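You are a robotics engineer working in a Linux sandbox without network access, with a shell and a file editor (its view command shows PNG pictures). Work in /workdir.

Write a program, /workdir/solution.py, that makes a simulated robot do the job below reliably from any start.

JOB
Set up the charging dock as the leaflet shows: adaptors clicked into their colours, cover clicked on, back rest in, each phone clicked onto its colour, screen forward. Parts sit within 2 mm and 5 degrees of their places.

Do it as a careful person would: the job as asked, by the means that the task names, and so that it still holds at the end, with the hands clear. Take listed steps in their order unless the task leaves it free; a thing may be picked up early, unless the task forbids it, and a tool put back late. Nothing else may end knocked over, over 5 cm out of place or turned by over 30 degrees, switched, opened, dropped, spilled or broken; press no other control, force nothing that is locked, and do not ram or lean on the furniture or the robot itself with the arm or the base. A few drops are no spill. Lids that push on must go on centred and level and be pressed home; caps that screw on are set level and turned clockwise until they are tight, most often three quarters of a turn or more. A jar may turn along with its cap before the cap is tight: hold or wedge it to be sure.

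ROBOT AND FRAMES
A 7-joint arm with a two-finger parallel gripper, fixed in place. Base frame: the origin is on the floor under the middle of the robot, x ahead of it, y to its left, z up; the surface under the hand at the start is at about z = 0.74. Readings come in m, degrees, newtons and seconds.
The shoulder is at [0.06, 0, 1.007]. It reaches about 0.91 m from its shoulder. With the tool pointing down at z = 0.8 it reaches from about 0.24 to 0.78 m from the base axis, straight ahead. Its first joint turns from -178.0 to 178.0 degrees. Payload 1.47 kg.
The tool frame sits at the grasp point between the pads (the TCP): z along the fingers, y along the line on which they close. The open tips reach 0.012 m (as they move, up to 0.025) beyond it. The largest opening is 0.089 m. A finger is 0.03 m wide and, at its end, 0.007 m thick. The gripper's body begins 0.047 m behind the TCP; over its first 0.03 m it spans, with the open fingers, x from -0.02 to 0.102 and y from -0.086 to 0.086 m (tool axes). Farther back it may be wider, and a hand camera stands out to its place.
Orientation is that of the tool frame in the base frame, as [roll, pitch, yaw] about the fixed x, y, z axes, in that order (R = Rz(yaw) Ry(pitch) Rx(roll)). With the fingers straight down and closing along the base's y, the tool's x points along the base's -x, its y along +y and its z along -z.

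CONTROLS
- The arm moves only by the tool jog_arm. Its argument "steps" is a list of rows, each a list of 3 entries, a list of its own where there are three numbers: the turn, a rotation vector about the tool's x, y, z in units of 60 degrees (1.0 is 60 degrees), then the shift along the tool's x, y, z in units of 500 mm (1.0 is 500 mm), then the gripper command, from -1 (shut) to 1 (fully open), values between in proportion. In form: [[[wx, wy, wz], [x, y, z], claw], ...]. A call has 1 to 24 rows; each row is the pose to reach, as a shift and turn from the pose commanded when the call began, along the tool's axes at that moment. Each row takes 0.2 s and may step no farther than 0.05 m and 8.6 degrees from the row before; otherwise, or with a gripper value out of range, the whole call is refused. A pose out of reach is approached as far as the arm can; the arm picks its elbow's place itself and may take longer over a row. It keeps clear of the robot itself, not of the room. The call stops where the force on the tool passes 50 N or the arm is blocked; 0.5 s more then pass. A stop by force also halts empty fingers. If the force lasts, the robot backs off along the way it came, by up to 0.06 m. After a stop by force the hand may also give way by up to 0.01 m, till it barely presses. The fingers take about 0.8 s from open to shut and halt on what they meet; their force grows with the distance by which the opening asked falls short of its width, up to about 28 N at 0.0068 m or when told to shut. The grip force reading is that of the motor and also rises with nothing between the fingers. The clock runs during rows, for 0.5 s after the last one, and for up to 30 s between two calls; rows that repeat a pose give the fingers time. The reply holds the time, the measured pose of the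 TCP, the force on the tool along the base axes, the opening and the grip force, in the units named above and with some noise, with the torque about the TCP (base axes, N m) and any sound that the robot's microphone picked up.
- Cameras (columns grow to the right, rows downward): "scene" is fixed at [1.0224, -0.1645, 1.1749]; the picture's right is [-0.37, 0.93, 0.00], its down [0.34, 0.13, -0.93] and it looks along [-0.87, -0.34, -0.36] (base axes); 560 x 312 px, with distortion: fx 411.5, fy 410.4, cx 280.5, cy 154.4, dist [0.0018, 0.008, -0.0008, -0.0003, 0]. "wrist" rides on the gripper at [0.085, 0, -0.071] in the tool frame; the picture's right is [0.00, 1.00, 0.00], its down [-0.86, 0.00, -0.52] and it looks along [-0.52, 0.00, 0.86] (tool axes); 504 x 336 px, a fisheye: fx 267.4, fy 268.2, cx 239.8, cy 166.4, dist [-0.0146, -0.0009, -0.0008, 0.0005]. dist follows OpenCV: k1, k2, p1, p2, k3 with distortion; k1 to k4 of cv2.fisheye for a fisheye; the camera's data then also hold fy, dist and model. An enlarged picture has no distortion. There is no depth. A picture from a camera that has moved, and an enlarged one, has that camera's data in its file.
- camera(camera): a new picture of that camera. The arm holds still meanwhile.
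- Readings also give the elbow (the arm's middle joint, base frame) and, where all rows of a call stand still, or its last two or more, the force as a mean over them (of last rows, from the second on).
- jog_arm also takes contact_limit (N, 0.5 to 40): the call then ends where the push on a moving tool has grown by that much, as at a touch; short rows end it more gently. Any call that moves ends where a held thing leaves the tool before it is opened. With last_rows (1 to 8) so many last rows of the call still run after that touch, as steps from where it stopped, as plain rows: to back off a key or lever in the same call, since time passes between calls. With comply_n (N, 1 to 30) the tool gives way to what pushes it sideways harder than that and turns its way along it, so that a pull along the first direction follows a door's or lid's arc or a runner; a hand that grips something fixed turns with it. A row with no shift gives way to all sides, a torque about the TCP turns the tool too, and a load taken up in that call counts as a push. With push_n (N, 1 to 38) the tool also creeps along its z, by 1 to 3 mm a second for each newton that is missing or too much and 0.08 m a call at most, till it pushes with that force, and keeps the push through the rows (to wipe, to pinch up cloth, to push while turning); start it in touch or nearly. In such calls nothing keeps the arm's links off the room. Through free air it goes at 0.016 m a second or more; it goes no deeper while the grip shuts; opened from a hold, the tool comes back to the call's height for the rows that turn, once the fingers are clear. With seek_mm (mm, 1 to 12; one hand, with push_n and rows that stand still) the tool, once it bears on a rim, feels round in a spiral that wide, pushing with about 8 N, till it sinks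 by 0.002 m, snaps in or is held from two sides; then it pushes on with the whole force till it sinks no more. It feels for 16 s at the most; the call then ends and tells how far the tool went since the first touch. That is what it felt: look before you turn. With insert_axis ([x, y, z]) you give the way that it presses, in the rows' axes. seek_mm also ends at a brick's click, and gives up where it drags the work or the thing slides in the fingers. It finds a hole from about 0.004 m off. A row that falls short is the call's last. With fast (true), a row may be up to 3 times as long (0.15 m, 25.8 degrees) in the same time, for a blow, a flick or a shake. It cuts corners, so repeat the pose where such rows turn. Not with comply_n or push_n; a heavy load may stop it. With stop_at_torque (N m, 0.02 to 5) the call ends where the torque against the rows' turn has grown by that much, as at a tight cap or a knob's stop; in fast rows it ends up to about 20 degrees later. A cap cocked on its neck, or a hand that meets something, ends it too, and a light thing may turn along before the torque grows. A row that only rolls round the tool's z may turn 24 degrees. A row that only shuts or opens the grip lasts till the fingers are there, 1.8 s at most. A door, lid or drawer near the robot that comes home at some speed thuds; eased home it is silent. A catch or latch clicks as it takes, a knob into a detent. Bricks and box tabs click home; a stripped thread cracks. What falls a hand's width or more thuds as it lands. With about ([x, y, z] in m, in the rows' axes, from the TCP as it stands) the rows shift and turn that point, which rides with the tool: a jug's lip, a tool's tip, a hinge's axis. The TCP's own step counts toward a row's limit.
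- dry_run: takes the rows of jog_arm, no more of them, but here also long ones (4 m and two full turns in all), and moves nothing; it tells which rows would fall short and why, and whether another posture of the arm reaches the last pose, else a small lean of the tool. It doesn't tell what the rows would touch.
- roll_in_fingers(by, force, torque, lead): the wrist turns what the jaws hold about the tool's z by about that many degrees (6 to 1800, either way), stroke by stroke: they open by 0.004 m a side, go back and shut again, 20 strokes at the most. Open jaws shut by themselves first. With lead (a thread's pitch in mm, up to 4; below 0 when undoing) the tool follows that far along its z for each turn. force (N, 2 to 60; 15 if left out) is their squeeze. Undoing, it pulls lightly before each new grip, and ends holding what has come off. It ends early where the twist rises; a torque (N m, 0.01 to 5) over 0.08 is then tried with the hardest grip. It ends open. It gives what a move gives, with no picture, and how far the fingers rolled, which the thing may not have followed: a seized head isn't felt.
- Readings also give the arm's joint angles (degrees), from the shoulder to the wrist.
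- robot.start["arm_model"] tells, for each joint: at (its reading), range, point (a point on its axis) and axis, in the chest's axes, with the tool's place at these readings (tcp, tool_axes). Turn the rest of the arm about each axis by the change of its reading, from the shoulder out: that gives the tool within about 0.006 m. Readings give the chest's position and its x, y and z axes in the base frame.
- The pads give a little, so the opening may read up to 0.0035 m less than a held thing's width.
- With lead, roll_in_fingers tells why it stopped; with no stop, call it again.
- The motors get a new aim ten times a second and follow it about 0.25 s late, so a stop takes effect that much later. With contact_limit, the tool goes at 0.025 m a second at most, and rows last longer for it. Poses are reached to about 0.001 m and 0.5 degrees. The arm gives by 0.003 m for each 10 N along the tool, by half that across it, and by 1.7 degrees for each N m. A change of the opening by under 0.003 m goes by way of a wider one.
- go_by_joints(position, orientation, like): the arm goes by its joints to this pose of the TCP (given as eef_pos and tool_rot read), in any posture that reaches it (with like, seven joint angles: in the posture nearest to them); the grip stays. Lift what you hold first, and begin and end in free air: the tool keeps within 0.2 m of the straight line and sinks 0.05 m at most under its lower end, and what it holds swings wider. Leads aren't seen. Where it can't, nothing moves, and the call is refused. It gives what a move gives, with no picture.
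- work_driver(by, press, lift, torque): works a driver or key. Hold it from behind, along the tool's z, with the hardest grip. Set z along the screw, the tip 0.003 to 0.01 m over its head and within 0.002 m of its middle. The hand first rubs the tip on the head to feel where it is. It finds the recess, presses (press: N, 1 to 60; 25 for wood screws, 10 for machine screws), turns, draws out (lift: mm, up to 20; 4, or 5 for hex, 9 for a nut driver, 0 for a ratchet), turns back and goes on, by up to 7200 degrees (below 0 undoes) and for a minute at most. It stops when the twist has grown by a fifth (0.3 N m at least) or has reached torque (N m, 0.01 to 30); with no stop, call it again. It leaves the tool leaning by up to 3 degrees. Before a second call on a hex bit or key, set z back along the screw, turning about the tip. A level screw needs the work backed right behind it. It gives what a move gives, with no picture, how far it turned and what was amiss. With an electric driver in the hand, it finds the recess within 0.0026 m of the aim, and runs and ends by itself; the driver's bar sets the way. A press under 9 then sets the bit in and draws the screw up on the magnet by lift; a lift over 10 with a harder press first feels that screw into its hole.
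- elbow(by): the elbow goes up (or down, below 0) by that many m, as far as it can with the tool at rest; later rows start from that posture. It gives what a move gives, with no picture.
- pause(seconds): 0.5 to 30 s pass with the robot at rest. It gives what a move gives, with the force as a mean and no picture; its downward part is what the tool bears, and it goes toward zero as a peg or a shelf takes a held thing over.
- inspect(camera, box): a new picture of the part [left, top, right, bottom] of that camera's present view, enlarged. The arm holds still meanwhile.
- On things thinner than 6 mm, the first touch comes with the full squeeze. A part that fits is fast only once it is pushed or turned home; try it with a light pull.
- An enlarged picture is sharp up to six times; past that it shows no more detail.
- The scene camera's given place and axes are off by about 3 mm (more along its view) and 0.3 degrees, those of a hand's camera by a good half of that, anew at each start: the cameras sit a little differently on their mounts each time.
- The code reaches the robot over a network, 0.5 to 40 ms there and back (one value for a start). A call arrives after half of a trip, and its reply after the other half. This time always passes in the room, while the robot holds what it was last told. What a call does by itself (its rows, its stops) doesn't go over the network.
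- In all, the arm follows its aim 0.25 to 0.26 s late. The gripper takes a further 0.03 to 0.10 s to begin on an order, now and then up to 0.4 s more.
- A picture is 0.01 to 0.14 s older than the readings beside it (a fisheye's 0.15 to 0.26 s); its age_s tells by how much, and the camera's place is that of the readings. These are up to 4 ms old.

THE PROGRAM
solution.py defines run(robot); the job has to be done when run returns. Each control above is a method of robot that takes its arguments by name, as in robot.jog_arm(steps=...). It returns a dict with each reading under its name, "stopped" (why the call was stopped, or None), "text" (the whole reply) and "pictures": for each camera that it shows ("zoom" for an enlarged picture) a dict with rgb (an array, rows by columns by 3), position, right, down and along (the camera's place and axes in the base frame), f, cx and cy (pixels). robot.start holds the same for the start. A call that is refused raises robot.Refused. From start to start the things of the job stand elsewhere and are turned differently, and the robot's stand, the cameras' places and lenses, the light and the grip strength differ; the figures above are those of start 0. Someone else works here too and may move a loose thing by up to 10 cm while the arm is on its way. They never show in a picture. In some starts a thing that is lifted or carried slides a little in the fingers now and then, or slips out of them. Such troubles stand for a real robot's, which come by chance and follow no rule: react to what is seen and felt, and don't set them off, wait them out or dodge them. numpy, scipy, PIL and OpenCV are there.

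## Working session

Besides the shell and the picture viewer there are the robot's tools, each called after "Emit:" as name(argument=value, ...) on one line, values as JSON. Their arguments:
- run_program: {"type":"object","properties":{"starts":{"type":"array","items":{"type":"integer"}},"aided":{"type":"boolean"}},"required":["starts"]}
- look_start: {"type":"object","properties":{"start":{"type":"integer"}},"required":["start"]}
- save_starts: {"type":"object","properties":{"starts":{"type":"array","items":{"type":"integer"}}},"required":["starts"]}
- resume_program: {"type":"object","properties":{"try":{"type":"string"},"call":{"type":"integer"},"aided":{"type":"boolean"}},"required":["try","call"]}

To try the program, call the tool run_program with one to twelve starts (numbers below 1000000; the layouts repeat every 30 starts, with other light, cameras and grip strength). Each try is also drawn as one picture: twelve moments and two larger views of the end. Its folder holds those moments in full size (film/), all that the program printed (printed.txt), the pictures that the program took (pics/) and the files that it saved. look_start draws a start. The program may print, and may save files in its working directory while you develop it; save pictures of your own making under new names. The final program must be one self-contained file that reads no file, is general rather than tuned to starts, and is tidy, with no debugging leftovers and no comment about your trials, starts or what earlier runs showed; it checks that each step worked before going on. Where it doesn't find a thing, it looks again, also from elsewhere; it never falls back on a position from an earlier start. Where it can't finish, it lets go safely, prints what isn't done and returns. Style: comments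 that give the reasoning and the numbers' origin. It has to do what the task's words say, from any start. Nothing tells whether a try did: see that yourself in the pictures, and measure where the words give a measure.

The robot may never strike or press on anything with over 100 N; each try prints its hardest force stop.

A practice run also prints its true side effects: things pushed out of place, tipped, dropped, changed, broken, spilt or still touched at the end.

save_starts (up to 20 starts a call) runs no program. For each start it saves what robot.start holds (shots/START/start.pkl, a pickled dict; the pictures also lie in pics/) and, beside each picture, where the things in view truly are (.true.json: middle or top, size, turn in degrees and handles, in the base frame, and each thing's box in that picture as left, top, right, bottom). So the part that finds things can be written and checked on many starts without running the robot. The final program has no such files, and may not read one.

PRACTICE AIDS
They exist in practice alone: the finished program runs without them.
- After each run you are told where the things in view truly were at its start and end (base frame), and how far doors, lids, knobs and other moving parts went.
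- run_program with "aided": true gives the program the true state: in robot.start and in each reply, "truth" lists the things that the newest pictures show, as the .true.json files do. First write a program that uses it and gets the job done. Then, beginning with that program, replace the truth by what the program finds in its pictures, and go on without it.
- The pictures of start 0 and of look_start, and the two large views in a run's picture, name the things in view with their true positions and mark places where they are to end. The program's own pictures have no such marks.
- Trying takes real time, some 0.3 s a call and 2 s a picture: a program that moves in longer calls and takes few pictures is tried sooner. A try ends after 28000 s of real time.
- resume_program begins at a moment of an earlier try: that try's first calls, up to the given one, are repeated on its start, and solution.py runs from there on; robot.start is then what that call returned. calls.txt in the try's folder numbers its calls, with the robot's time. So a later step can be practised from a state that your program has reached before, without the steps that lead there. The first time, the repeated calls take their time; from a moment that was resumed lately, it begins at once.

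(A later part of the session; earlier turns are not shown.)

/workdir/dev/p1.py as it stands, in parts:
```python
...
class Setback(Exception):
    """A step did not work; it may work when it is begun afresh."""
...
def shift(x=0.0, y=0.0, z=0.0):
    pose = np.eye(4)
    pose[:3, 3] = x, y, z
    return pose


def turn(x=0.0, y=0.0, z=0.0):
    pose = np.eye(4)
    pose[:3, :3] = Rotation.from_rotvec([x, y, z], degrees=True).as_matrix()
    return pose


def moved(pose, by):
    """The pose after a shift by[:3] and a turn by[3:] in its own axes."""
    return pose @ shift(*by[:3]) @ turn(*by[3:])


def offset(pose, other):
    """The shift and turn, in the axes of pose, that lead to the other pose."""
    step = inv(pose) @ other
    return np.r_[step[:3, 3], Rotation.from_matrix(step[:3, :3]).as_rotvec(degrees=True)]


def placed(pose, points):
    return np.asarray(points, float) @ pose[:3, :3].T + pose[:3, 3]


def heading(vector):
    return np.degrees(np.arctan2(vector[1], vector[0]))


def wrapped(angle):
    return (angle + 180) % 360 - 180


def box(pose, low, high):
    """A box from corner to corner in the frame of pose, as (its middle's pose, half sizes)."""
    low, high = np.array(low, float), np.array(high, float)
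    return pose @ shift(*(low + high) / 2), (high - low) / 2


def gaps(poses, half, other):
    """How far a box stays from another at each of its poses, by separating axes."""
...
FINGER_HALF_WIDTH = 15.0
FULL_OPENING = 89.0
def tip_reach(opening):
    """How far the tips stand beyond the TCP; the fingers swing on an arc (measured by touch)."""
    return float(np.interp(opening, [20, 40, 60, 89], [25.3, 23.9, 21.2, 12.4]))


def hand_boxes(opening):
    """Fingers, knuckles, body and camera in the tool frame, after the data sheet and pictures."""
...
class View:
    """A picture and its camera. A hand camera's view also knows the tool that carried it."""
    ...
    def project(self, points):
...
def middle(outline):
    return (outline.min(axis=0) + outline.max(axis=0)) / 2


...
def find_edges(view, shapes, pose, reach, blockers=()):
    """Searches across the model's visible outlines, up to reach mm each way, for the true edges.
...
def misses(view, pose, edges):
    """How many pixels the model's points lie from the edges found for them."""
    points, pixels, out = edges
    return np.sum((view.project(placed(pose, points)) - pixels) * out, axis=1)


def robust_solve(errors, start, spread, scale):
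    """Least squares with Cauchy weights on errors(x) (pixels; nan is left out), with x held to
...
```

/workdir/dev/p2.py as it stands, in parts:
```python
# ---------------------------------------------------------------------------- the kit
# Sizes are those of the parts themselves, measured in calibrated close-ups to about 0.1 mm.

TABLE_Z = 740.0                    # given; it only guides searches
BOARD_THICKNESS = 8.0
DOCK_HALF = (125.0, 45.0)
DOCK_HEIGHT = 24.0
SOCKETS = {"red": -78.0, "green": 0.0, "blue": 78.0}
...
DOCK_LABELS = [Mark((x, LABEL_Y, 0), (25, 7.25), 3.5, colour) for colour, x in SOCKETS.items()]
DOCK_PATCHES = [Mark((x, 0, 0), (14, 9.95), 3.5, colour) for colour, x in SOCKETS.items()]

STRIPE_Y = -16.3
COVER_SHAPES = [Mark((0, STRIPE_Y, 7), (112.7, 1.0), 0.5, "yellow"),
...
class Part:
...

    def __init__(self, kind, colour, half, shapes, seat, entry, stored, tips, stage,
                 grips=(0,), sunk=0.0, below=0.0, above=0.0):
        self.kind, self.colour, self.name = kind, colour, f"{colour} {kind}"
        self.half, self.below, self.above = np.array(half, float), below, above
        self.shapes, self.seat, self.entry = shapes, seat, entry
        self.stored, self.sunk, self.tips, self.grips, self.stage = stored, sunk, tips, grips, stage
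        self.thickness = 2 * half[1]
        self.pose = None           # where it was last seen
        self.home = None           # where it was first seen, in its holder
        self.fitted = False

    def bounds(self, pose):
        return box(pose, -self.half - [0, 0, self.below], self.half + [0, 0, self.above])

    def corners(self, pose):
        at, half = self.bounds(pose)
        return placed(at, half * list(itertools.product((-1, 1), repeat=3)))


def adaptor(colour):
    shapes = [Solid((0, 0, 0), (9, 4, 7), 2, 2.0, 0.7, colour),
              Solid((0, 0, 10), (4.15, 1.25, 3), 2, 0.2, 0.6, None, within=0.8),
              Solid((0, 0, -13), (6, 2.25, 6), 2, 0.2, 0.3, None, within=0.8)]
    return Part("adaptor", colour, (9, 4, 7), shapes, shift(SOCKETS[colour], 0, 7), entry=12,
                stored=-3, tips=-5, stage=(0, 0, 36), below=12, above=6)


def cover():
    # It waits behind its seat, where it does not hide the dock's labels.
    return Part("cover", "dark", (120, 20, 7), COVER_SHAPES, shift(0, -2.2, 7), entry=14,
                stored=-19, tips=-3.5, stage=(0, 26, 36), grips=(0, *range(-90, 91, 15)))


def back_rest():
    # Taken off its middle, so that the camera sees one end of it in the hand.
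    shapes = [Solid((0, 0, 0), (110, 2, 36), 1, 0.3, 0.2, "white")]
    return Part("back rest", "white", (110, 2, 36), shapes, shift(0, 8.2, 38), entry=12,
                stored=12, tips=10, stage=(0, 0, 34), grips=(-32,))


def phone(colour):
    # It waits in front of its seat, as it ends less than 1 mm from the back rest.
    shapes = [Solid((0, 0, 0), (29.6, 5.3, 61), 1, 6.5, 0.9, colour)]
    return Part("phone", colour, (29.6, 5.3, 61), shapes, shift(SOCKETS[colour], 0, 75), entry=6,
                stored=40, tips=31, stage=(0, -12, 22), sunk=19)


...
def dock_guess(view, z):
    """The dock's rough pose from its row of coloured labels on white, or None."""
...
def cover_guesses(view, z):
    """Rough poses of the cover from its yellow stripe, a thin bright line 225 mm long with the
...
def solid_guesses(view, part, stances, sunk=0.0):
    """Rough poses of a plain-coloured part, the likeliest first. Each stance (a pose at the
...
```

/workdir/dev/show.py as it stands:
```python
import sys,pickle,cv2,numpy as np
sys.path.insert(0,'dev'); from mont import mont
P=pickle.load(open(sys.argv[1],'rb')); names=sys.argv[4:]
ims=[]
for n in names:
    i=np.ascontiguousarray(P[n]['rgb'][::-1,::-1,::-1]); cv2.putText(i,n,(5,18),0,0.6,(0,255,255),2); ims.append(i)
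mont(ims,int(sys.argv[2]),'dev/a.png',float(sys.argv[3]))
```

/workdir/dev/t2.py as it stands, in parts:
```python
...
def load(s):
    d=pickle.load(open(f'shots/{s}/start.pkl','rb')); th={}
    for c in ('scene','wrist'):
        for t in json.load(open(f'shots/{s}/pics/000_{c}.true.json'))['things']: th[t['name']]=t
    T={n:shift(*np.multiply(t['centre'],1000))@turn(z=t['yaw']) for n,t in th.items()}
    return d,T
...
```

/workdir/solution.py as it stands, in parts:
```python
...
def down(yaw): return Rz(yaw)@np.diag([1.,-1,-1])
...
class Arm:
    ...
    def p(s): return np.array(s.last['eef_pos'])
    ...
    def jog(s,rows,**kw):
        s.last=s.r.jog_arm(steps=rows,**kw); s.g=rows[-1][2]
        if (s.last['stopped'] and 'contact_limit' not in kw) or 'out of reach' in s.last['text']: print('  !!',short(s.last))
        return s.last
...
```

View /workdir/dev/a.png

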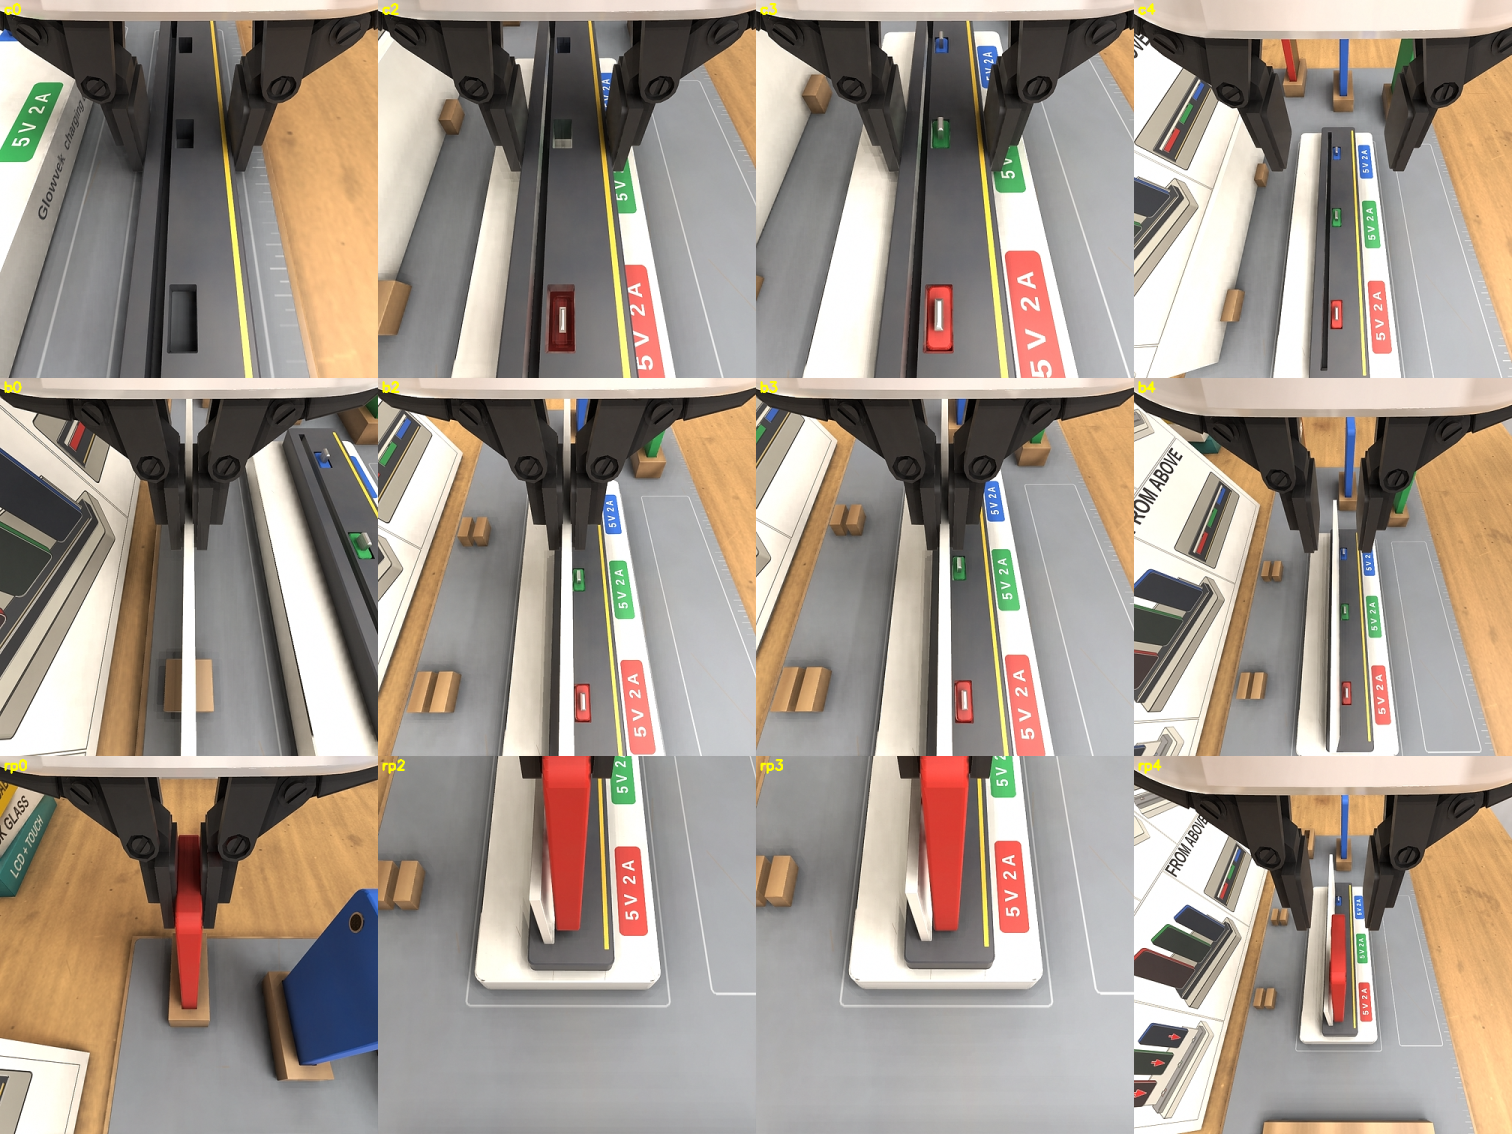

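```bash
cd /workdir; python3 - <<'E'
import pickle,numpy as np
for s in (0,1,5,11,12,14,25,29):
    d=pickle.load(open(f'shots/{s}/start.pkl','rb'))
    print(s,d['chest position'],d['eef_pos'],d['tool_rot'],d['joint angles'],d['arm_model']['joints'][1]['point'] if isinstance(d['arm_model'],dict) and 'joints' in d['arm_model'] else '')
print(d.keys()); print(d['arm_model']); print({k:v for k,v in d['pictures']['wrist'].items() if k!='rgb'})
E
python3 dev/show.py runs/009_start14/pics.pkl 5 0.6 r0 r1 r2 r3 r4 b0 b1 b2 b3 b4; cat runs/009_start14/solution.py | sed -n '/^def run/,$p'
```

```text
0 [0.0003, 0.0001, 1.007] [0.2669, -0.2809, 1.0093] [180.0, 0.0, 180.0] [-54.3, -25.0, 0.6, 134.1, 0.3, 70.9, 126.1] 
1 [-0.0002, 0.0, 1.0069] [0.4674, -0.2373, 1.0017] [-180.0, 0.0, -180.0] [-27.7, -0.8, -2.5, 112.1, 0.0, 68.7, 149.8] 
5 [0.0001, -0.0, 1.0069] [0.4597, -0.2722, 1.0185] [-180.0, 0.1, -179.9] [-31.7, 1.0, -2.6, 107.3, 0.1, 71.7, 145.6] 
11 [-0.0001, 0.0002, 1.007] [0.3547, 0.1296, 1.0446] [-180.0, 0.0, -180.0] [62.1, -36.3, -28.7, 132.0, -16.7, 81.2, -139.1] 
12 [-0.0001, 0.0002, 1.0071] [0.242, 0.3351, 1.0584] [180.0, 0.0, -180.0] [62.0, -19.0, -0.4, 121.1, -0.1, 77.9, -118.4] 
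14 [0.0001, 0.0, 1.0072] [0.3825, 0.0839, 1.0794] [180.0, 0.0, 180.0] [67.3, -38.3, -36.8, 123.9, -21.8, 88.5, -142.5] 
25 [0.0, -0.0, 1.0072] [0.4259, -0.0379, 1.0854] [180.0, 0.0, -180.0] [73.6, -46.9, -51.4, 115.9, -35.0, 96.4, -151.3] 
29 [-0.0, 0.0002, 1.0069] [0.4557, 0.1263, 1.0127] [180.0, 0.0, 180.0] [94.9, -33.1, -63.1, 120.3, -29.8, 77.9, -137.0] 
dict_keys(['stopped', 'text', 't', 'eef_pos', 'tool_rot', 'wrist_force', 'wrist_torque', 'grip_width', 'finger_force', 'joint angles', 'elbow', 'chest position', 'chest axes', 'pictures', 'arm_model'])
{'at': [94.9, -33.05, -63.05, 120.31, -29.82, 77.9, -137.03], 'range': [[-175.0, 175.0], [-116.0, 118.0], [-175.0, 175.0], [-3.0, 181.0], [-175.0, 175.0], [-95.0, 178.0], [-175.0, 175.0]], 'point': [[0.06, 0.0, 0.0], [0.06, 0.0, 0.0], [0.0736, -0.1592, 0.2456], [0.1186, -0.1353, 0.2586], [0.4001, 0.0744, 0.2525], [0.4001, 0.0744, 0.2525], [0.4557, 0.1262, 0.1555]], 'axis': [[0.0, 0.0, 1.0], [-0.9963, -0.0854, 0.0], [0.0466, -0.5434, 0.8382], [-0.5153, 0.7058, 0.4862], [0.7152, 0.6667, -0.2097], [-0.6819, 0.7315, 0.0], [0.0, 0.0, -1.0]], 'slides': [False, False, False, False, False, False, False], 'tcp': [0.4557, 0.1262, 0.0057], 'tool_axes': [[-1.0, -0.0004, 0.0], [-0.0004, 1.0, 0.0], [0.0, 0.0, -1.0]]}
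{'position': array([0.3712, 0.1266, 1.0833]), 'right': array([3.e-04, 1.e+00, 1.e-03]), 'down': array([ 8.563e-01, -8.000e-04,  5.164e-01]), 'along': array([ 5.164e-01,  7.000e-04, -8.563e-01]), 'f': 267.4, 'cx': 239.8, 'cy': 166.4, 'fy': 268.2, 'dist': array([-0.0146, -0.0009, -0.0008,  0.0005]), 'model': 'fisheye', 'age_s': 0.22}
def run(robot):
    a=Arm(robot)
    D=np.array([0.598,0.2,0.772]); B=Rz(-90); R=down(90)
    W=lambda *x: D+B@np.array(x)/1000
    pics={}
    def snap(n,box=[190,150,290,250]):
        a.last=robot.pause(seconds=0.6)
        v=robot.inspect(camera='wrist',box=box)['pictures']['zoom']; v['p']=a.last['eef_pos']; v['rot']=a.last['tool_rot']; pics[n]=v
    def fine(p,v=False):
        a.move(p,R)
        for i in range(3):
            a.last=robot.pause(seconds=0.5)
            if v: print('  err',np.round((a.p-p)*1000,1),a.last['tool_rot'])
            if i<2: a.move(p,R)
    a.move([0.45,0.25,0.95],R,g=-0.5)
    for n,y,x,off in (('r',50,-78,(0,0)),('g',-70,0,(0,0.7)),('b',-10,78,(1.0,0))):
        a.move(W(-215,y,60),R,g=-0.5); fine(W(-215,y,17.3),n=='r')
        print(n,'grip',brief(a.grip(0,2))); snap(n+'0')
        print('lift',brief(a.rel([0,0,0.03],n=5))); snap(n+'1')
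        a.move(W(x,0,55),R); fine(W(x+off[0],off[1],42),n=='r'); snap(n+'2')
        for k in range(9):
            r=a.rel([0,0,-0.002],n=1,hold=2); print('  dn',brief(r))
            if r['wrist_force'][2]>25: break
        snap(n+'3')
        a.grip(0.022); print(brief(a.rel([0,0,0.03]))); snap(n+'4')
    pickle.dump(pics,open('pics.pkl','wb'))
```

View /workdir/dev/a.png

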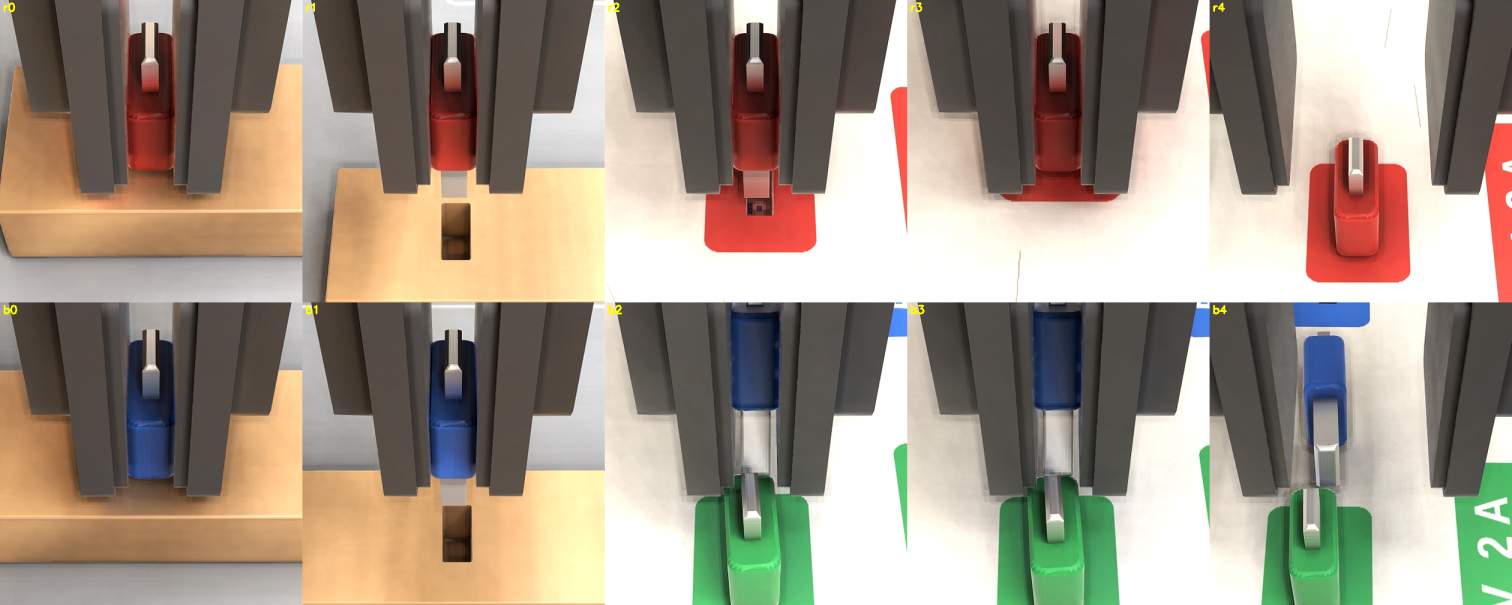

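```bash
cd /workdir/dev; df -h /workdir | tail -1
cat > p3.py <<'E'


# ---------------------------------------------------------------------------- the arm

DOWN = turn(x=180)


def raised(pose, by):
    return shift(z=by) @ pose


class Arm:
    """The robot's controls, in mm and poses."""

    def __init__(self, robot):
        self.robot, self.claw, self.clicked = robot, 1.0, False
        self.note(robot.start)
        self.shoulder = np.multiply(robot.start["chest position"], 1000) + [60, 0, 0]
        self.lens = robot.start["pictures"]["wrist"]
        self.mount = inv(self.tool) @ View(self.lens).given

    def note(self, reply):
        self.tool = shift(*np.multiply(reply["eef_pos"], 1000))
        self.tool[:3, :3] = Rotation.from_euler("xyz", reply["tool_rot"], degrees=True).as_matrix()
        self.opening = 1000 * reply["grip_width"]
        self.force = np.array(reply.get("mean force", reply["wrist_force"]))
        self.roll = reply["joint angles"][6]
        self.stopped = reply["stopped"]
        self.clicked |= "snap" in reply["text"]
        self.rested = False

    # Ways are laid out round the shoulder, as radius, bearing, height, roll and two tilts. The
    # roll is about the last joint's angle, so a straight way in it never crosses that joint's stop.

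    def polar(self, tool, near=0.0):
        out = (tool[:3, 3] - self.shoulder)[:2]
        yaw = heading([tool[0, 0] - tool[1, 1], tool[1, 0] + tool[0, 1]])
        roll = near + wrapped(heading(out) - yaw - near)
        tilt = offset(turn(z=yaw) @ DOWN, tool)[3:5]
        return np.r_[norm(out), heading(out), tool[2, 3], roll, tilt]

    def way(self, start, end, step):
        """Tool poses from one polar place to another, at most step mm and 7.5 degrees apart."""
        change = end - start
        length = norm([change[0], np.radians(change[1]) * max(start[0], end[0]), change[2]])
        angle = abs(change[1] - change[3]) + norm(change[4:])
        count = int(max(length / step, angle / min(step, 7.5))) + 1
        return np.array([shift(*self.shoulder[:2], z) @ turn(z=bearing) @ shift(radius)
                         @ turn(z=-roll) @ DOWN @ turn(*tilt)
                         for radius, bearing, z, roll, *tilt in np.linspace(start, end, count + 1)[1:]])

    def reaches(self, tools):
        """By the arm's model: the wrist lies 247 mm behind the TCP and 76 mm off the tool's
        axis, and comes 649 mm from the shoulder with a straight elbow; 8 mm are kept spare."""
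        axis = np.asarray(tools)[:, :3, 2]
        wrist = np.asarray(tools)[:, :3, 3] - 247 * axis - self.shoulder
        stretch = np.hypot(np.sum(wrist * axis, axis=1), norm(np.cross(wrist, axis), axis=1) - 76)
        return 220 < stretch.min() and stretch.max() < 641

    def jog(self, tools, **options):
        steps = np.round([offset(self.tool, tool) for tool in tools], 4)
        rows = [[(step[3:] / 60).tolist(), (step[:3] / 500).tolist(), self.claw] for step in steps]
        self.note(self.robot.jog_arm(steps=rows, **options))

    def follow(self, tools, **options):
        """Goes along the poses; tells whether it came through without being stopped."""
        for first in range(0, len(tools), 24):
            self.jog(tools[first:first + 24], **options)
            if self.stopped:
                return False
        return True

    def glide(self, goal, step=15.0, **options):
        """A short move straight to the goal."""
        here = self.polar(self.tool)
        return self.follow(self.way(here, self.polar(goal, here[3]), step), **options)

    def nudge(self, by):
        """A small shift along the base's axes; the two still rows give a mean force."""
        self.jog([shift(*by) @ self.tool] * 3)

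    def settle(self, goal, point, within=0.35):
        """Brings a point that rides with the tool exactly to its goal. Each move lands some
        0.4 mm off at random, so only a part of the error is corrected, and a good turn is kept."""
        for _ in range(10):
            error = offset(self.tool @ point, goal @ point)
            if norm(error[3:]) < 0.3:
                if norm(error[:3]) < within:
                    return
                error[3:] = 0
            self.jog([moved(self.tool @ point, 0.75 * error) @ inv(point)])

    def open_to(self, opening):
        self.claw = 2 * opening / FULL_OPENING - 1
        self.jog([self.tool])

    def rest(self):
        """The hand camera's pictures are up to 0.26 s old, and the arm lags as much again."""
        if not self.rested:
            self.note(self.robot.pause(seconds=0.6))
            self.rested = True

    def look(self, points=None):
        """A picture by the hand camera: the whole of it, or enlarged on these points."""
        self.rest()
        if points is None:
            picture = self.robot.camera(camera="wrist")["pictures"]["wrist"]
        else:
            lens = View(self.lens, self.tool, self.mount)
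            pixels = np.clip(lens.project(points), 0, lens.size)
            side = np.clip(1.15 * np.ptp(pixels, axis=0).max() + 16, 84, lens.size.min())
            corner = np.clip(middle(pixels) - side / 2, 0, lens.size - side)
            frame = [int(edge) for edge in (*corner, *(corner + side))]
            picture = self.robot.inspect(camera="wrist", box=frame)["pictures"]["zoom"]
        return View(picture, self.tool, self.mount, self.opening)
E
cat > p4.py <<'E'


# ---------------------------------------------------------------------------- the workplace

class Bench:
    """What is known of the workplace, and the ways of finding it out and moving about in it."""

    def __init__(self, arm):
        self.arm = arm
        self.adaptors = [adaptor(colour) for colour in SOCKETS]
        self.cover, self.back_rest = cover(), back_rest()
        # The camera mostly rides on the red side, so that side stays free for longest.
        self.phones = [phone(colour) for colour in reversed(SOCKETS)]
        self.parts = [*self.adaptors, self.cover, self.back_rest, *self.phones]
        self.dock = None
        self.board = None          # the dock's frame as it first stood; the holders stay there
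        self.held = None           # the part in the hand
        self.hold = None           # its pose in the tool's frame

    def where(self, part):
        if part is self.held:
            return self.arm.tool @ self.hold
        return self.dock @ part.seat if part.fitted else part.pose

    def obstacles(self, without=None):
        if self.dock is None:
            return []
        floor = -DOCK_HEIGHT - BOARD_THICKNESS
        if any(self.where(part) is None for part in self.parts):
            floor = self.phones[0].stored + self.phones[0].half[2]
        things = [box(self.board, (-2000, -2000, -500), (2000, 2000, floor)),
                  box(self.board @ LEAFLET, (-220, 0, 0), (220, 150, 330)),
                  box(self.dock, (-DOCK_HALF[0], -DOCK_HALF[1], -DOCK_HEIGHT), (*DOCK_HALF, 0))]
        things += [box(part.home, *part.holder) for part in self.parts
                   if part.home is not None and part.holder]
        return things + [part.bounds(self.where(part)) for part in self.parts
                         if part not in (without, self.held) and self.where(part) is not None]

    def clearance(self, tools, opening=None, without=None):
        """The least gap between the hand, with what it holds, and the room at these poses."""
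        moving = hand_boxes(self.arm.opening if opening is None else opening)
        if self.held:
            moving.append(self.held.bounds(self.hold))
        return min((gaps(np.asarray(tools) @ at, half, thing).min()
                    for thing in self.obstacles(without) for at, half in moving), default=np.inf)

    def route(self, goal):
        """The lowest free way to the goal: straight up, across, straight down. None if none."""
        arm = self.arm
        start, end = arm.polar(arm.tool, arm.roll), arm.polar(goal)
        if abs(end[3]) > ROLL_LIMIT or not arm.reaches([goal]):
            return None
        for rise, inward in itertools.product(range(0, 320, 20), (0, 100)):
            up, over = start.copy(), end.copy()
            up[2], over[2] = np.maximum([start[2], end[2]], min(start[2], end[2]) + rise)
            stops = [up, (up + over) / 2 - [inward, 0, 0, 0, 0, 0], over] if inward else [up, over]
            across = np.vstack([arm.way(a, b, 10) for a, b in zip([up, *stops], stops)])
            if (arm.reaches(across[1:]) and self.clearance(across) > 14
                    and self.clearance(arm.way(over, end, 10)) > 2):
                stops = [start, *stops, end]
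                return [arm.way(a, b, 36) for a, b in zip(stops, stops[1:]) if norm(b - a) > 0.5]
        return None

    def travel(self, *goals):
        """Goes to the first of the goals to which there is a free way."""
        legs = next((legs for legs in map(self.route, goals) if legs is not None), None)
        if legs is None:
            raise Setback("there is no free way")
        if not all(self.arm.follow(leg) for leg in legs):
            raise Setback("the arm was stopped on its way")

    def aim(self, target, distance, yaw, lean):
        """Points the hand camera at the target; a lean of 31 degrees makes it look straight
        down. Where that is too far, the hand swings about the target toward the shoulder."""
        tool = turn(z=yaw) @ DOWN @ turn(y=lean)
        camera = tool @ self.arm.mount
        tool = shift(*(target - placed(camera, (0, 0, distance)))) @ tool
        pivot = shift(*target) @ turn(z=heading(target - self.arm.shoulder))
        self.travel(*(raised(pivot @ turn(y=-swing) @ inv(pivot) @ tool, rise)
                      for swing in range(0, 46, 5) for rise in (0, 25, 50)))

    # ------------------------------------------------------------------------ the dock

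    def dock_marks(self):
        """The labels, and the patches that nothing covers yet."""
        return DOCK_LABELS + [patch for patch, part in zip(DOCK_PATCHES, self.adaptors)
                              if not part.fitted]

    def in_the_way(self, without=None):
        return [part.bounds(self.where(part)) for part in self.parts
                if part is not without and self.where(part) is not None]

    def look_at_dock(self):
        return self.arm.look(placed(self.dock, np.vstack([m.points for m in self.dock_marks()])))

    def measure_dock(self, view, reaches=(3, 1.5, 0.7)):
        """Renews the dock's place from a picture; tells whether it was seen there."""
        pose, share = fit([view], self.dock_marks(), self.dock, [4, 4, 0.2, 0.05, 0.05, 2],
                          reaches, self.in_the_way())
        if share > 0.6:
            self.dock = shift(*pose[:2, 3], self.dock[2, 3]) @ turn(z=heading(pose[:, 0]))
        return share > 0.6

    def find_dock(self):
        """Looks for the dock where it was last seen, then over the whole table."""
        arm = self.arm
        z = TABLE_Z + BOARD_THICKNESS + DOCK_HEIGHT if self.dock is None else self.dock[2, 3]
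        if self.dock is None:
            self.dock = self.board = dock_guess(View(arm.robot.start["pictures"]["scene"]), z)
        spots = [] if self.dock is None else [placed(self.dock, (x, y, 0)) for x, y in
                                              ((0, -30), (-80, -100), (80, -100))]
        spots += [placed(shift(*arm.shoulder[:2], z) @ turn(z=bearing), (520, 0, 0))
                  for bearing in (0, -45, -90, 45)]
        for spot in spots:
            self.aim(spot, 330, heading(spot - arm.shoulder) + 90, 20)
            guess = dock_guess(arm.look(), z)
            if guess is not None:
                self.dock = guess
                if self.measure_dock(self.look_at_dock(), (8, 5, 3, 1.5, 0.7)):
                    return
        raise Setback("the dock is not to be seen")

    def calibrate(self):
        """The camera sits some 2 mm off its given place. Three views of the dock's marks with
        the hand turned and leant differently tell that error apart from the dock's own place."""
        arm, marks, views = self.arm, self.dock_marks(), []
        for yaw, lean in ((180, 31), (90, 0), (0, 10)):
            self.aim(placed(self.dock, (0, -15, 0)), 255, heading(self.dock[:, 0]) + yaw, lean)
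            views.append(self.look_at_dock())

        def errors(by):
            for view in views:
                view.mount = moved(arm.mount, by[:6])
            return np.concatenate([misses(view, moved(self.dock, by[6:]), found)
                                   for view, found in zip(views, edges)])

        x = np.zeros(12)
        for reach in (6, 4, 2, 1, 0.6):
            edges = [find_edges(view, marks, moved(self.dock, x[6:]), reach) for view in views]
            x = robust_solve(errors, x, [3, 3, 3, 0.3, 0.3, 0.3, 9, 9, 9, 0.02, 0.02, 3], reach)
            on_edge = np.mean(np.abs(errors(x)) < 1)
        if on_edge < 0.75:
            raise Setback("the views of the dock disagree")
        arm.mount = moved(arm.mount, x[:6])
        self.dock = self.board = moved(self.dock, x[6:])

    # ------------------------------------------------------------------------ the loose parts

    def guesses(self, view, part):
        """Rough poses that the picture suggests for a part, off the dock and the leaflet."""
        z = self.board[2, 3] + part.stored
        if part is self.cover:
            poses = [pose for pose, _ in cover_guesses(view, z + 4)]
        else:
            poses = solid_guesses(view, part, [shift(z=z)], part.sunk)
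            # These parts wait facing the same way as the dock.
            poses = [pose @ turn(z=180 * (pose[:, 0] @ self.board[:, 0] < 0)) for pose in poses]
        return [pose for pose in poses
                if np.any(np.abs(offset(self.dock, pose)[:2]) > DOCK_HALF)
                and offset(self.board, pose)[1] < LEAFLET[1, 3]]

    def measure(self, part, guess, reaches):
        """The part's pose from an enlarged picture, or None if it is not near the guess."""
        view = self.arm.look(part.corners(guess))
        blockers = self.in_the_way(without=part)
        if part.sunk:
            blockers.append(box(guess, *part.holder))
        pose, share = fit([view], part.shapes, guess, part.play, reaches, blockers)
        return pose if share > 0.45 else None

    def survey(self, wanted):
        """Looks down on the room round the dock, and from further places while a part is missing."""
        for x, y, yaw in ((-130, -40, 90), (130, -40, 90), (0, -170, 90), (-260, 20, 180),
                          (240, -130, 180), (-220, -180, 90), (0, 50, 180)):
            if all(part.pose is not None for part in wanted):
                return
            self.aim(placed(self.board, (x, y, 0)), 330, heading(self.board[:, 0]) + yaw, 25)
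            view = self.arm.look()
            for part in wanted:
                for guess in self.guesses(view, part)[:2] if part.pose is None else ():
                    part.pose = self.measure(part, guess, (8, 4, 2, 1))
                    if part.pose is not None:
                        part.home = part.pose if part.home is None else part.home
                        break
        missing = [part.name for part in wanted if part.pose is None]
        if missing:
            raise Setback("not to be seen: " + ", ".join(missing))


# ---------------------------------------------------------------------------- the job

class Job(Bench):

    def plan_grip(self, part):
        """The plainest grip (the tool in the part's frame) that is free and within reach both
        where the part lies and at its seat. Far places need the wrist leant toward the robot."""
        arm, seat = self.arm, self.dock @ part.seat
        choices = itertools.product((0, 180), (0, 10, 20, 25, 30, 35), part.grips)
        for flip, lean, along in sorted(choices, key=lambda c: c[0] / 20 + c[1] + abs(c[2]) / 2):
            # A leant finger is moved over so that its low corner still lies on the part.
            tips = part.tips + FINGER_HALF_WIDTH * np.sin(np.radians(lean))
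            grip = (turn(z=flip) @ shift(along - lean / 5, 0, tips) @ turn(z=180) @ DOWN
                    @ turn(y=lean) @ shift(z=-tip_reach(part.thickness)))
            tools = [raised(pose @ grip, rise) for pose in (part.pose, seat)
                     for rise in np.linspace(0, part.lift, 4)]
            if (arm.reaches(tools) and all(abs(arm.polar(tool)[3]) < ROLL_LIMIT for tool in tools)
                    and self.clearance(tools, part.thickness + SPARE_OPENING, part) > 0.8):
                return grip
        raise Setback("there is no free grip")

    def pick(self, part):
        arm = self.arm
        if part.pose is None:
            self.survey([part])
        grip = self.plan_grip(part)
        arm.open_to(part.thickness + SPARE_OPENING)
        hover = part.half[2] + part.above - part.tips + 18
        self.travel(raised(part.pose @ grip, hover))
        part.pose = self.measure(part, part.pose, (5, 3, 1.5, 0.7))
        if part.pose is None:
            raise Setback("it is not where it was")

        goal = part.pose @ grip
        arm.glide(raised(goal, hover - 10))
        if not arm.glide(goal, 8, contact_limit=4):
            raise Setback("the fingers met something")
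        arm.settle(goal, shift(z=tip_reach(part.thickness)), 0.45)
        arm.open_to(0)
        self.held, self.hold = part, inv(arm.tool) @ part.pose
        # The pads have now centred and squared it.
        error = offset(inv(grip), self.hold)
        self.hold = moved(inv(grip), error * [1, 0, 1, 0, 1, 0])
        self.check_hold()
        arm.glide(raised(arm.tool, part.sunk + 12), 8)

    def check_hold(self):
        part = self.held
        if not -3.5 < self.arm.opening - part.thickness < 1.5:
            self.held = part.pose = None
            raise Setback("it is not between the fingers")

    def measure_hold(self):
        """Measures the part between the fingers, where it may have slid and swung."""
        arm, part = self.arm, self.held
        self.check_hold()
        pose = self.where(part)
        pose, share = fit([arm.look(part.corners(pose))], part.shapes, pose,
                          [2, 0.2, 2, 0.2, 2, 0.2], (3, 1.5, 0.7, 0.5))
        if share > 0.45:
            self.hold = inv(arm.tool) @ pose

    def place(self, part):
        arm = self.arm
        self.travel(self.dock @ shift(*part.stage) @ part.seat @ inv(self.hold))
        self.measure_hold()
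        if not self.measure_dock(self.look_at_dock()):
            raise Setback("the dock is not where it was")

        goal = self.dock @ part.seat @ inv(self.hold)
        above = raised(goal, part.entry + 3)
        if not (arm.glide(raised(above, 5), contact_limit=4) and arm.glide(above, contact_limit=4)):
            raise Setback("it met something over its seat")
        arm.settle(above, self.hold @ shift(z=-part.half[2] - part.below))
        arm.nudge((0, 0, 0))
        unloaded, arm.clicked = arm.force, False

        arm.glide(raised(arm.tool, -part.entry - 4), 2, contact_limit=3)
        for _ in range(25):
            load, height = arm.force - unloaded, arm.tool[2, 3] - goal[2, 3]
            if arm.clicked or load[2] > (part.push if height < part.entry - 2 else RIM_PUSH):
                break
            arm.nudge((*0.1 * (load[:2] - np.clip(load[:2], -1, 1)), -1.5))
        if not (arm.clicked or part is self.back_rest and height < 3):
            raise Setback("it did not go home")
        for _ in range(5):
            load = arm.force - unloaded
            if norm(load) < 2:
                break
            arm.nudge(load * [0.15, 0.15, 0.4])
        self.let_go()
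        part.fitted = True

    def let_go(self):
        arm, part = self.arm, self.held
        part.pose, self.held = self.where(part), None
        arm.open_to(part.thickness + SPARE_OPENING)
        arm.glide(raised(arm.tool, part.half[2] + part.above - part.tips + 18))

    def work(self):
        self.find_dock()
        self.calibrate()
        self.survey(self.parts)
        for part in self.parts:
            for _ in range(3):
                try:
                    self.pick(part)
                    break
                except Setback as setback:
                    print(f"{part.name}: {setback}")
            self.place(part)
        self.aim(placed(self.dock, (0, 0, 50)), 300, heading(self.dock[:, 0]) + 90, 0)


def run(robot):
    try:
        Job(Arm(robot)).work()
    except Setback as setback:
        print(f"Not done: {setback}")
E
python3 - <<'E'
import re
s=open('p2.py').read()
s=s.replace('''    def __init__(self, kind, colour, half, shapes, seat, entry, stored, tips, stage,
                 grips=(0,), sunk=0.0, below=0.0, above=0.0):''','''    def __init__(self, kind, colour, half, shapes, seat, entry, push, stored, tips, lift, stage,
                 holder=None, play=(5, 5, 0.3, 0.3, 0.3, 5), grips=(0,), sunk=0.0, below=0.0, above=0.0):
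        self.push, self.lift, self.holder, self.play = push, lift, holder, play''')
s=s.replace('''entry=12,
                stored=-3, tips=-5, stage=(0, 0, 36), below=12, above=6)''','''entry=12,
                push=22, stored=-3, tips=-5, lift=55, stage=(0, 0, 36), below=12, above=6,
                holder=((-16, -32, -21), (16, 32, -7)), sunk=0)''')
s=s.replace('''entry=14,
                stored=-19, tips=-3.5, stage=(0, 26, 36), grips''','''entry=14,
                push=18, stored=-19, tips=-3.5, lift=65, stage=(0, 26, 36), play=(5, 5, 4, 3, 3, 3),
                grips''')
s=s.replace('''entry=12,
                stored=12, tips=10, stage=(0, 0, 34), grips=(-32,))''','''entry=12,
                push=4, stored=12, tips=10, lift=65, stage=(0, 0, 34), grips=(-32,), sunk=16,
                holder=((-75, -12, -36), (75, 12, -20)))''')
s=s.replace('''entry=6,
                stored=40, tips=31, stage=(0, -12, 22), sunk=19)''','''entry=6,
                push=16, stored=40, tips=31, lift=100, stage=(0, -12, 22), sunk=19,
                holder=((-37, -12, -64), (37, 12, -42)))''')
s=s.replace('''STRIPE_Y = -16.3''','''LEAFLET = shift(0, 150, -DOCK_HEIGHT) @ turn(x=-30)
ROLL_LIMIT = 150
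SPARE_OPENING = 16.0
RIM_PUSH = 7.0

STRIPE_Y = -16.3''')
open('p2.py','w').write(s)
E
cat > hooks.py <<'E'


# ============================ development hooks (not in the final file)
import pickle, time, traceback, sys
np.set_printoptions(precision=1, suppress=True, linewidth=170, legacy='1.25')
_T={}; _LOG=[]; _J=[None]; _N=[0]; _t0=time.time()
def _tp(name):
    for n,t in _T.items():
        if all(w in n for w in name.replace('dark cover','cover').split()) and not (name=='dock' and 'cover' in n):
            c=np.multiply(t['centre'],1000.); P=shift(*c)@turn(z=t['yaw'])
            if 'adaptor' in n: P=P@shift(z=3)
            if name=='dock': P=P@shift(z=12)
            return P,t['tilt']
    return None,None
def _vs(name,pose):
    P,tilt=_tp(name)
    return '' if P is None or pose is None else f'TRUE-ERR {offset(P,pose).round(1).tolist()} tilt {tilt}'
def _loc(pose):
    b=_J[0].board
    return None if pose is None or b is None else offset(b,pose).round(1).tolist()
class _Robot:
    def __init__(s,r): s.r=r; s.start=r.start; s.Refused=r.Refused; s.truth(r.start)
    def truth(s,rep):
        for t in rep.get('truth') or []: _T[t['name']]=t
    def __getattr__(s,n):
        f=getattr(s.r,n)
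        def g(**k):
            rep=f(**k); _N[0]+=1; s.truth(rep)
            ex=[l for l in rep['text'].split('\n') if l.startswith(('heard','stopped')) or 'out of reach' in l or 'seek' in l or 'left' in l]
            if n not in('camera','inspect') and ex: print(f'    [{_N[0]}]',*[e[:110] for e in ex])
            if 'elbow' in rep: _Robot.last=rep
            return rep
        return g
_fit=fit
def fit(views,shapes,guess,spread,reaches,blockers=()):
    pose,share=_fit(views,shapes,guess,spread,reaches,blockers)
    name=next((p.name for p in _J[0].parts if p.shapes is shapes),'dock'); v=views[-1]
    who=sys._getframe(1).f_code.co_name
    print(f'  [{_N[0]}] {who} {name} share {share:.2f} d',offset(guess,pose).round(1).tolist(),_vs(name,pose))
    meta={k:x for k,x in v.__dict__.items() if k!='rgb'}
    _LOG.append(dict(n=_N[0],who=who,name=name,view=meta,guess=guess,pose=pose,share=share,spread=spread,reaches=reaches,blockers=list(blockers),true=_tp(name),nshapes=len(shapes)))
    return pose,share
def _wrap(cls,n,after=None,before=None):
    f=getattr(cls,n)
    def g(s,*a,**k):
        if before: before(s,*a,**k)
        r=f(s,*a,**k)
        if after: after(s,r,*a,**k)
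        return r
    setattr(cls,n,g)
_wrap(Job,'__init__',lambda s,r,*a:_J.__setitem__(0,s))
_LOOKS=[]
_wrap(Arm,'look',lambda s,v,*a:_LOOKS.append(dict(n=_N[0],view={k:x for k,x in v.__dict__.items() if k!='rgb'},board=_J[0].board,truth=dict(_T))))
_wrap(Job,'calibrate',lambda s,r:print(f'[{_N[0]}] calibrated',offset(inv(toolof0(s))@View(s.arm.lens).given,s.arm.mount).round(2).tolist(),_vs('dock',s.dock)))
def toolof0(s):
    st=s.arm.robot.start; T=shift(*np.multiply(st['eef_pos'],1000)); T[:3,:3]=Rotation.from_euler('xyz',st['tool_rot'],degrees=True).as_matrix(); return T
_wrap(Job,'pick',before=lambda s,p:print(f'[{_N[0]}] PICK {p.name}',_loc(p.pose)))
_wrap(Job,'place',before=lambda s,p:print(f'[{_N[0]}] PLACE {p.name} w {s.arm.opening:.1f}'))
_wrap(Job,'plan_grip',lambda s,g,p:print('  grip',g[:3,3].round(0).tolist(),'flip',int(g[0,0]>0),'lean',round(np.degrees(np.arccos(-g[2,2])))))
def _ends(s,r,*a,**k):
    L=_Robot.last; p=s.arm.polar(s.arm.tool,s.arm.roll)
    if abs(p[3]-s.arm.roll)>25 or L['elbow'][2]<1.1: print(f'    [{_N[0]}] posture',L['joint angles'],L['elbow'],p.round(0).tolist())
_wrap(Job,'travel',_ends)
def _nud(s,r,by):
    j=_J[0]
    if j.held: print(f'    [{_N[0]}] nudge',np.round(by,1).tolist(),'off',offset(j.dock@j.held.seat,j.where(j.held)).round(1).tolist(),'F',(j.dock[:3,:3].T@s.force).round(1).tolist())
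_wrap(Arm,'nudge',_nud)
_run=run
def run(robot):
    try: _run(_Robot(robot))
    except Exception: traceback.print_exc(file=sys.stdout)
    finally:
        pickle.dump(dict(fits=_LOG,looks=_LOOKS),open('log.pkl','wb')); print('calls',_N[0],'real',round(time.time()-_t0))
E
cat > build.sh <<'E'
#!/bin/sh
cd /workdir/dev; cat p1.py p2.py p3.py p4.py > ../solution.py
[ "$1" = dev ] && cat hooks.py >> ../solution.py
python3 -c "exec(open('/workdir/solution.py').read())" && wc -l ../solution.py
E
chmod +x build.sh; ./build.sh dev
```

```text
/dev/vda        252G  1.6G   80G   2% /
1001 ../solution.py
```

Emit:
run_program(starts=[14], aided=true)

```text
start 14: the program ran to its end; ended at 48 s after 41 calls; force stops 0; side effects: none; picture: runs/013_start14/film.png
truly, at the start (base frame, m): white back rest middle [0.696, 0.2, 0.784], turned -90.0 degrees; red adaptor middle [0.648, 0.415, 0.766], turned -90.0 degrees; green adaptor middle [0.528, 0.415, 0.766], turned -90.0 degrees; blue adaptor middle [0.588, 0.415, 0.766], turned -90.0 degrees; dark dock cover middle [0.496, 0.2, 0.755], turned -90.0 degrees; red cased phone middle [0.666, -0.069, 0.812], turned -90.0 degrees; green cased phone middle [0.51, 0.005, 0.812], turned -90.0 degrees; blue cased phone middle [0.588, -0.032, 0.812], turned -90.0 degrees; white charging dock middle [0.598, 0.2, 0.76], turned -90.0 degrees; grey work board middle [0.588, 0.2, 0.755], turned -90.0 degrees
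truly, at the end (base frame, m): white back rest middle [0.696, 0.2, 0.784], turned -90.0 degrees; red adaptor middle [0.648, 0.415, 0.766], turned -90.0 degrees; green adaptor middle [0.528, 0.415, 0.766], turned -90.0 degrees; blue adaptor middle [0.588, 0.415, 0.766], turned -90.0 degrees; dark dock cover middle [0.496, 0.2, 0.755], turned -90.0 degrees; red cased phone middle [0.666, -0.069, 0.812], turned -90.0 degrees; green cased phone middle [0.51, 0.005, 0.812], turned -90.0 degrees; blue cased phone middle [0.588, -0.032, 0.812], turned -90.0 degrees; white charging dock middle [0.598, 0.2, 0.76], turned -90.0 degrees; dock leaflet middle [0.839, 0.198, 0.873], turned -90.0 degrees; grey work board middle [0.588, 0.2, 0.755], turned -90.0 degrees
    [1] posture [57.9, 24.7, -55.0, 91.0, 39.3, 83.5, -114.9] [0.1778, 0.1048, 1.2611] [549.0, 22.0, 1000.0, -89.0, 0.0, 20.0]
  [4] measure_dock dock share 0.98 d [0.1, 0.9, -0.2, 0.0, 0.0, 0.2] TRUE-ERR [-2.1, -2.1, -0.2, 0.0, 0.0, 0.1] tilt 0
    [5] posture [54.6, 24.3, -55.5, 108.0, 55.6, 69.8, -114.6] [0.179, 0.0946, 1.2606] [546.0, 18.0, 923.0, -72.0, 0.0, 31.0]
    [8] posture [66.3, 49.1, -69.6, 85.0, 46.4, 77.6, -6.1] [0.1994, 0.1932, 1.189] [602.0, 20.0, 921.0, 20.0, -0.0, 1.0]
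    [11] posture [80.2, 59.9, -87.5, 93.5, 50.2, 84.1, 79.2] [0.1567, 0.2403, 1.1565] [551.0, 19.0, 926.0, 109.0, 0.0, 10.0]
[13] calibrated [-0.53, 2.37, -1.86, -0.08, 0.35, 0.04] TRUE-ERR [-0.1, -0.1, 0.5, -0.0, -0.0, 0.1] tilt 0
    [14] posture [109.0, 46.9, -89.8, 106.4, 44.8, 54.3, 8.0] [0.0419, 0.2214, 1.2066] [589.0, 34.0, 998.0, 34.0, 0.0, 25.0]
  [17] measure red adaptor share 1.00 d [0.9, -0.7, -0.0, 0.0, 0.0, -1.8] TRUE-ERR [0.4, -0.7, 0.5, 0.0, 0.0, -0.3] tilt 0
  [18] measure dark cover share 0.54 d [0.3, -0.3, 0.7, -1.8, 0.5, -0.1] TRUE-ERR [-50.5, -2.2, -3.8, -1.8, 0.5, -0.1] tilt 0
  [19] measure white back rest share 0.97 d [1.1, 0.2, 0.0, 0.1, -0.1, -0.3] TRUE-ERR [0.1, -0.1, 0.6, 0.1, -0.1, 0.0] tilt 0
  [20] measure blue phone share 0.96 d [0.2, -1.1, 0.0, -0.2, 0.0, -1.5] TRUE-ERR [0.3, -0.0, 0.5, -0.2, 0.0, 0.0] tilt 0
  [21] measure green phone share 1.00 d [0.6, -0.1, 0.0, -0.1, 0.0, 1.2] TRUE-ERR [1.7, -0.4, 0.5, -0.1, 0.0, 0.1] tilt 0
    [22] posture [115.4, 35.2, -113.4, 131.4, 44.9, 44.6, -22.6] [0.0392, 0.1601, 1.2545] [492.0, 8.0, 998.0, 8.0, 0.0, 25.0]
  [25] measure red phone share 0.98 d [0.6, -1.3, 0.1, -0.2, -0.1, -1.1] TRUE-ERR [0.1, -0.4, 0.6, -0.2, -0.1, 0.1] tilt 0
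    [26] posture [149.1, 52.9, -123.8, 143.0, 42.6, 52.3, 0.2] [-0.1036, 0.1492, 1.2076] [410.0, 29.0, 999.0, 29.0, -0.0, 25.0]
  [38] measure green adaptor share 0.98 d [0.5, -1.0, -0.0, -0.0, -0.0, 0.1] TRUE-ERR [0.1, -0.6, 0.5, -0.0, -0.0, 0.1] tilt 0
Not done: not to be seen: blue adaptor
calls 41 real 74
```

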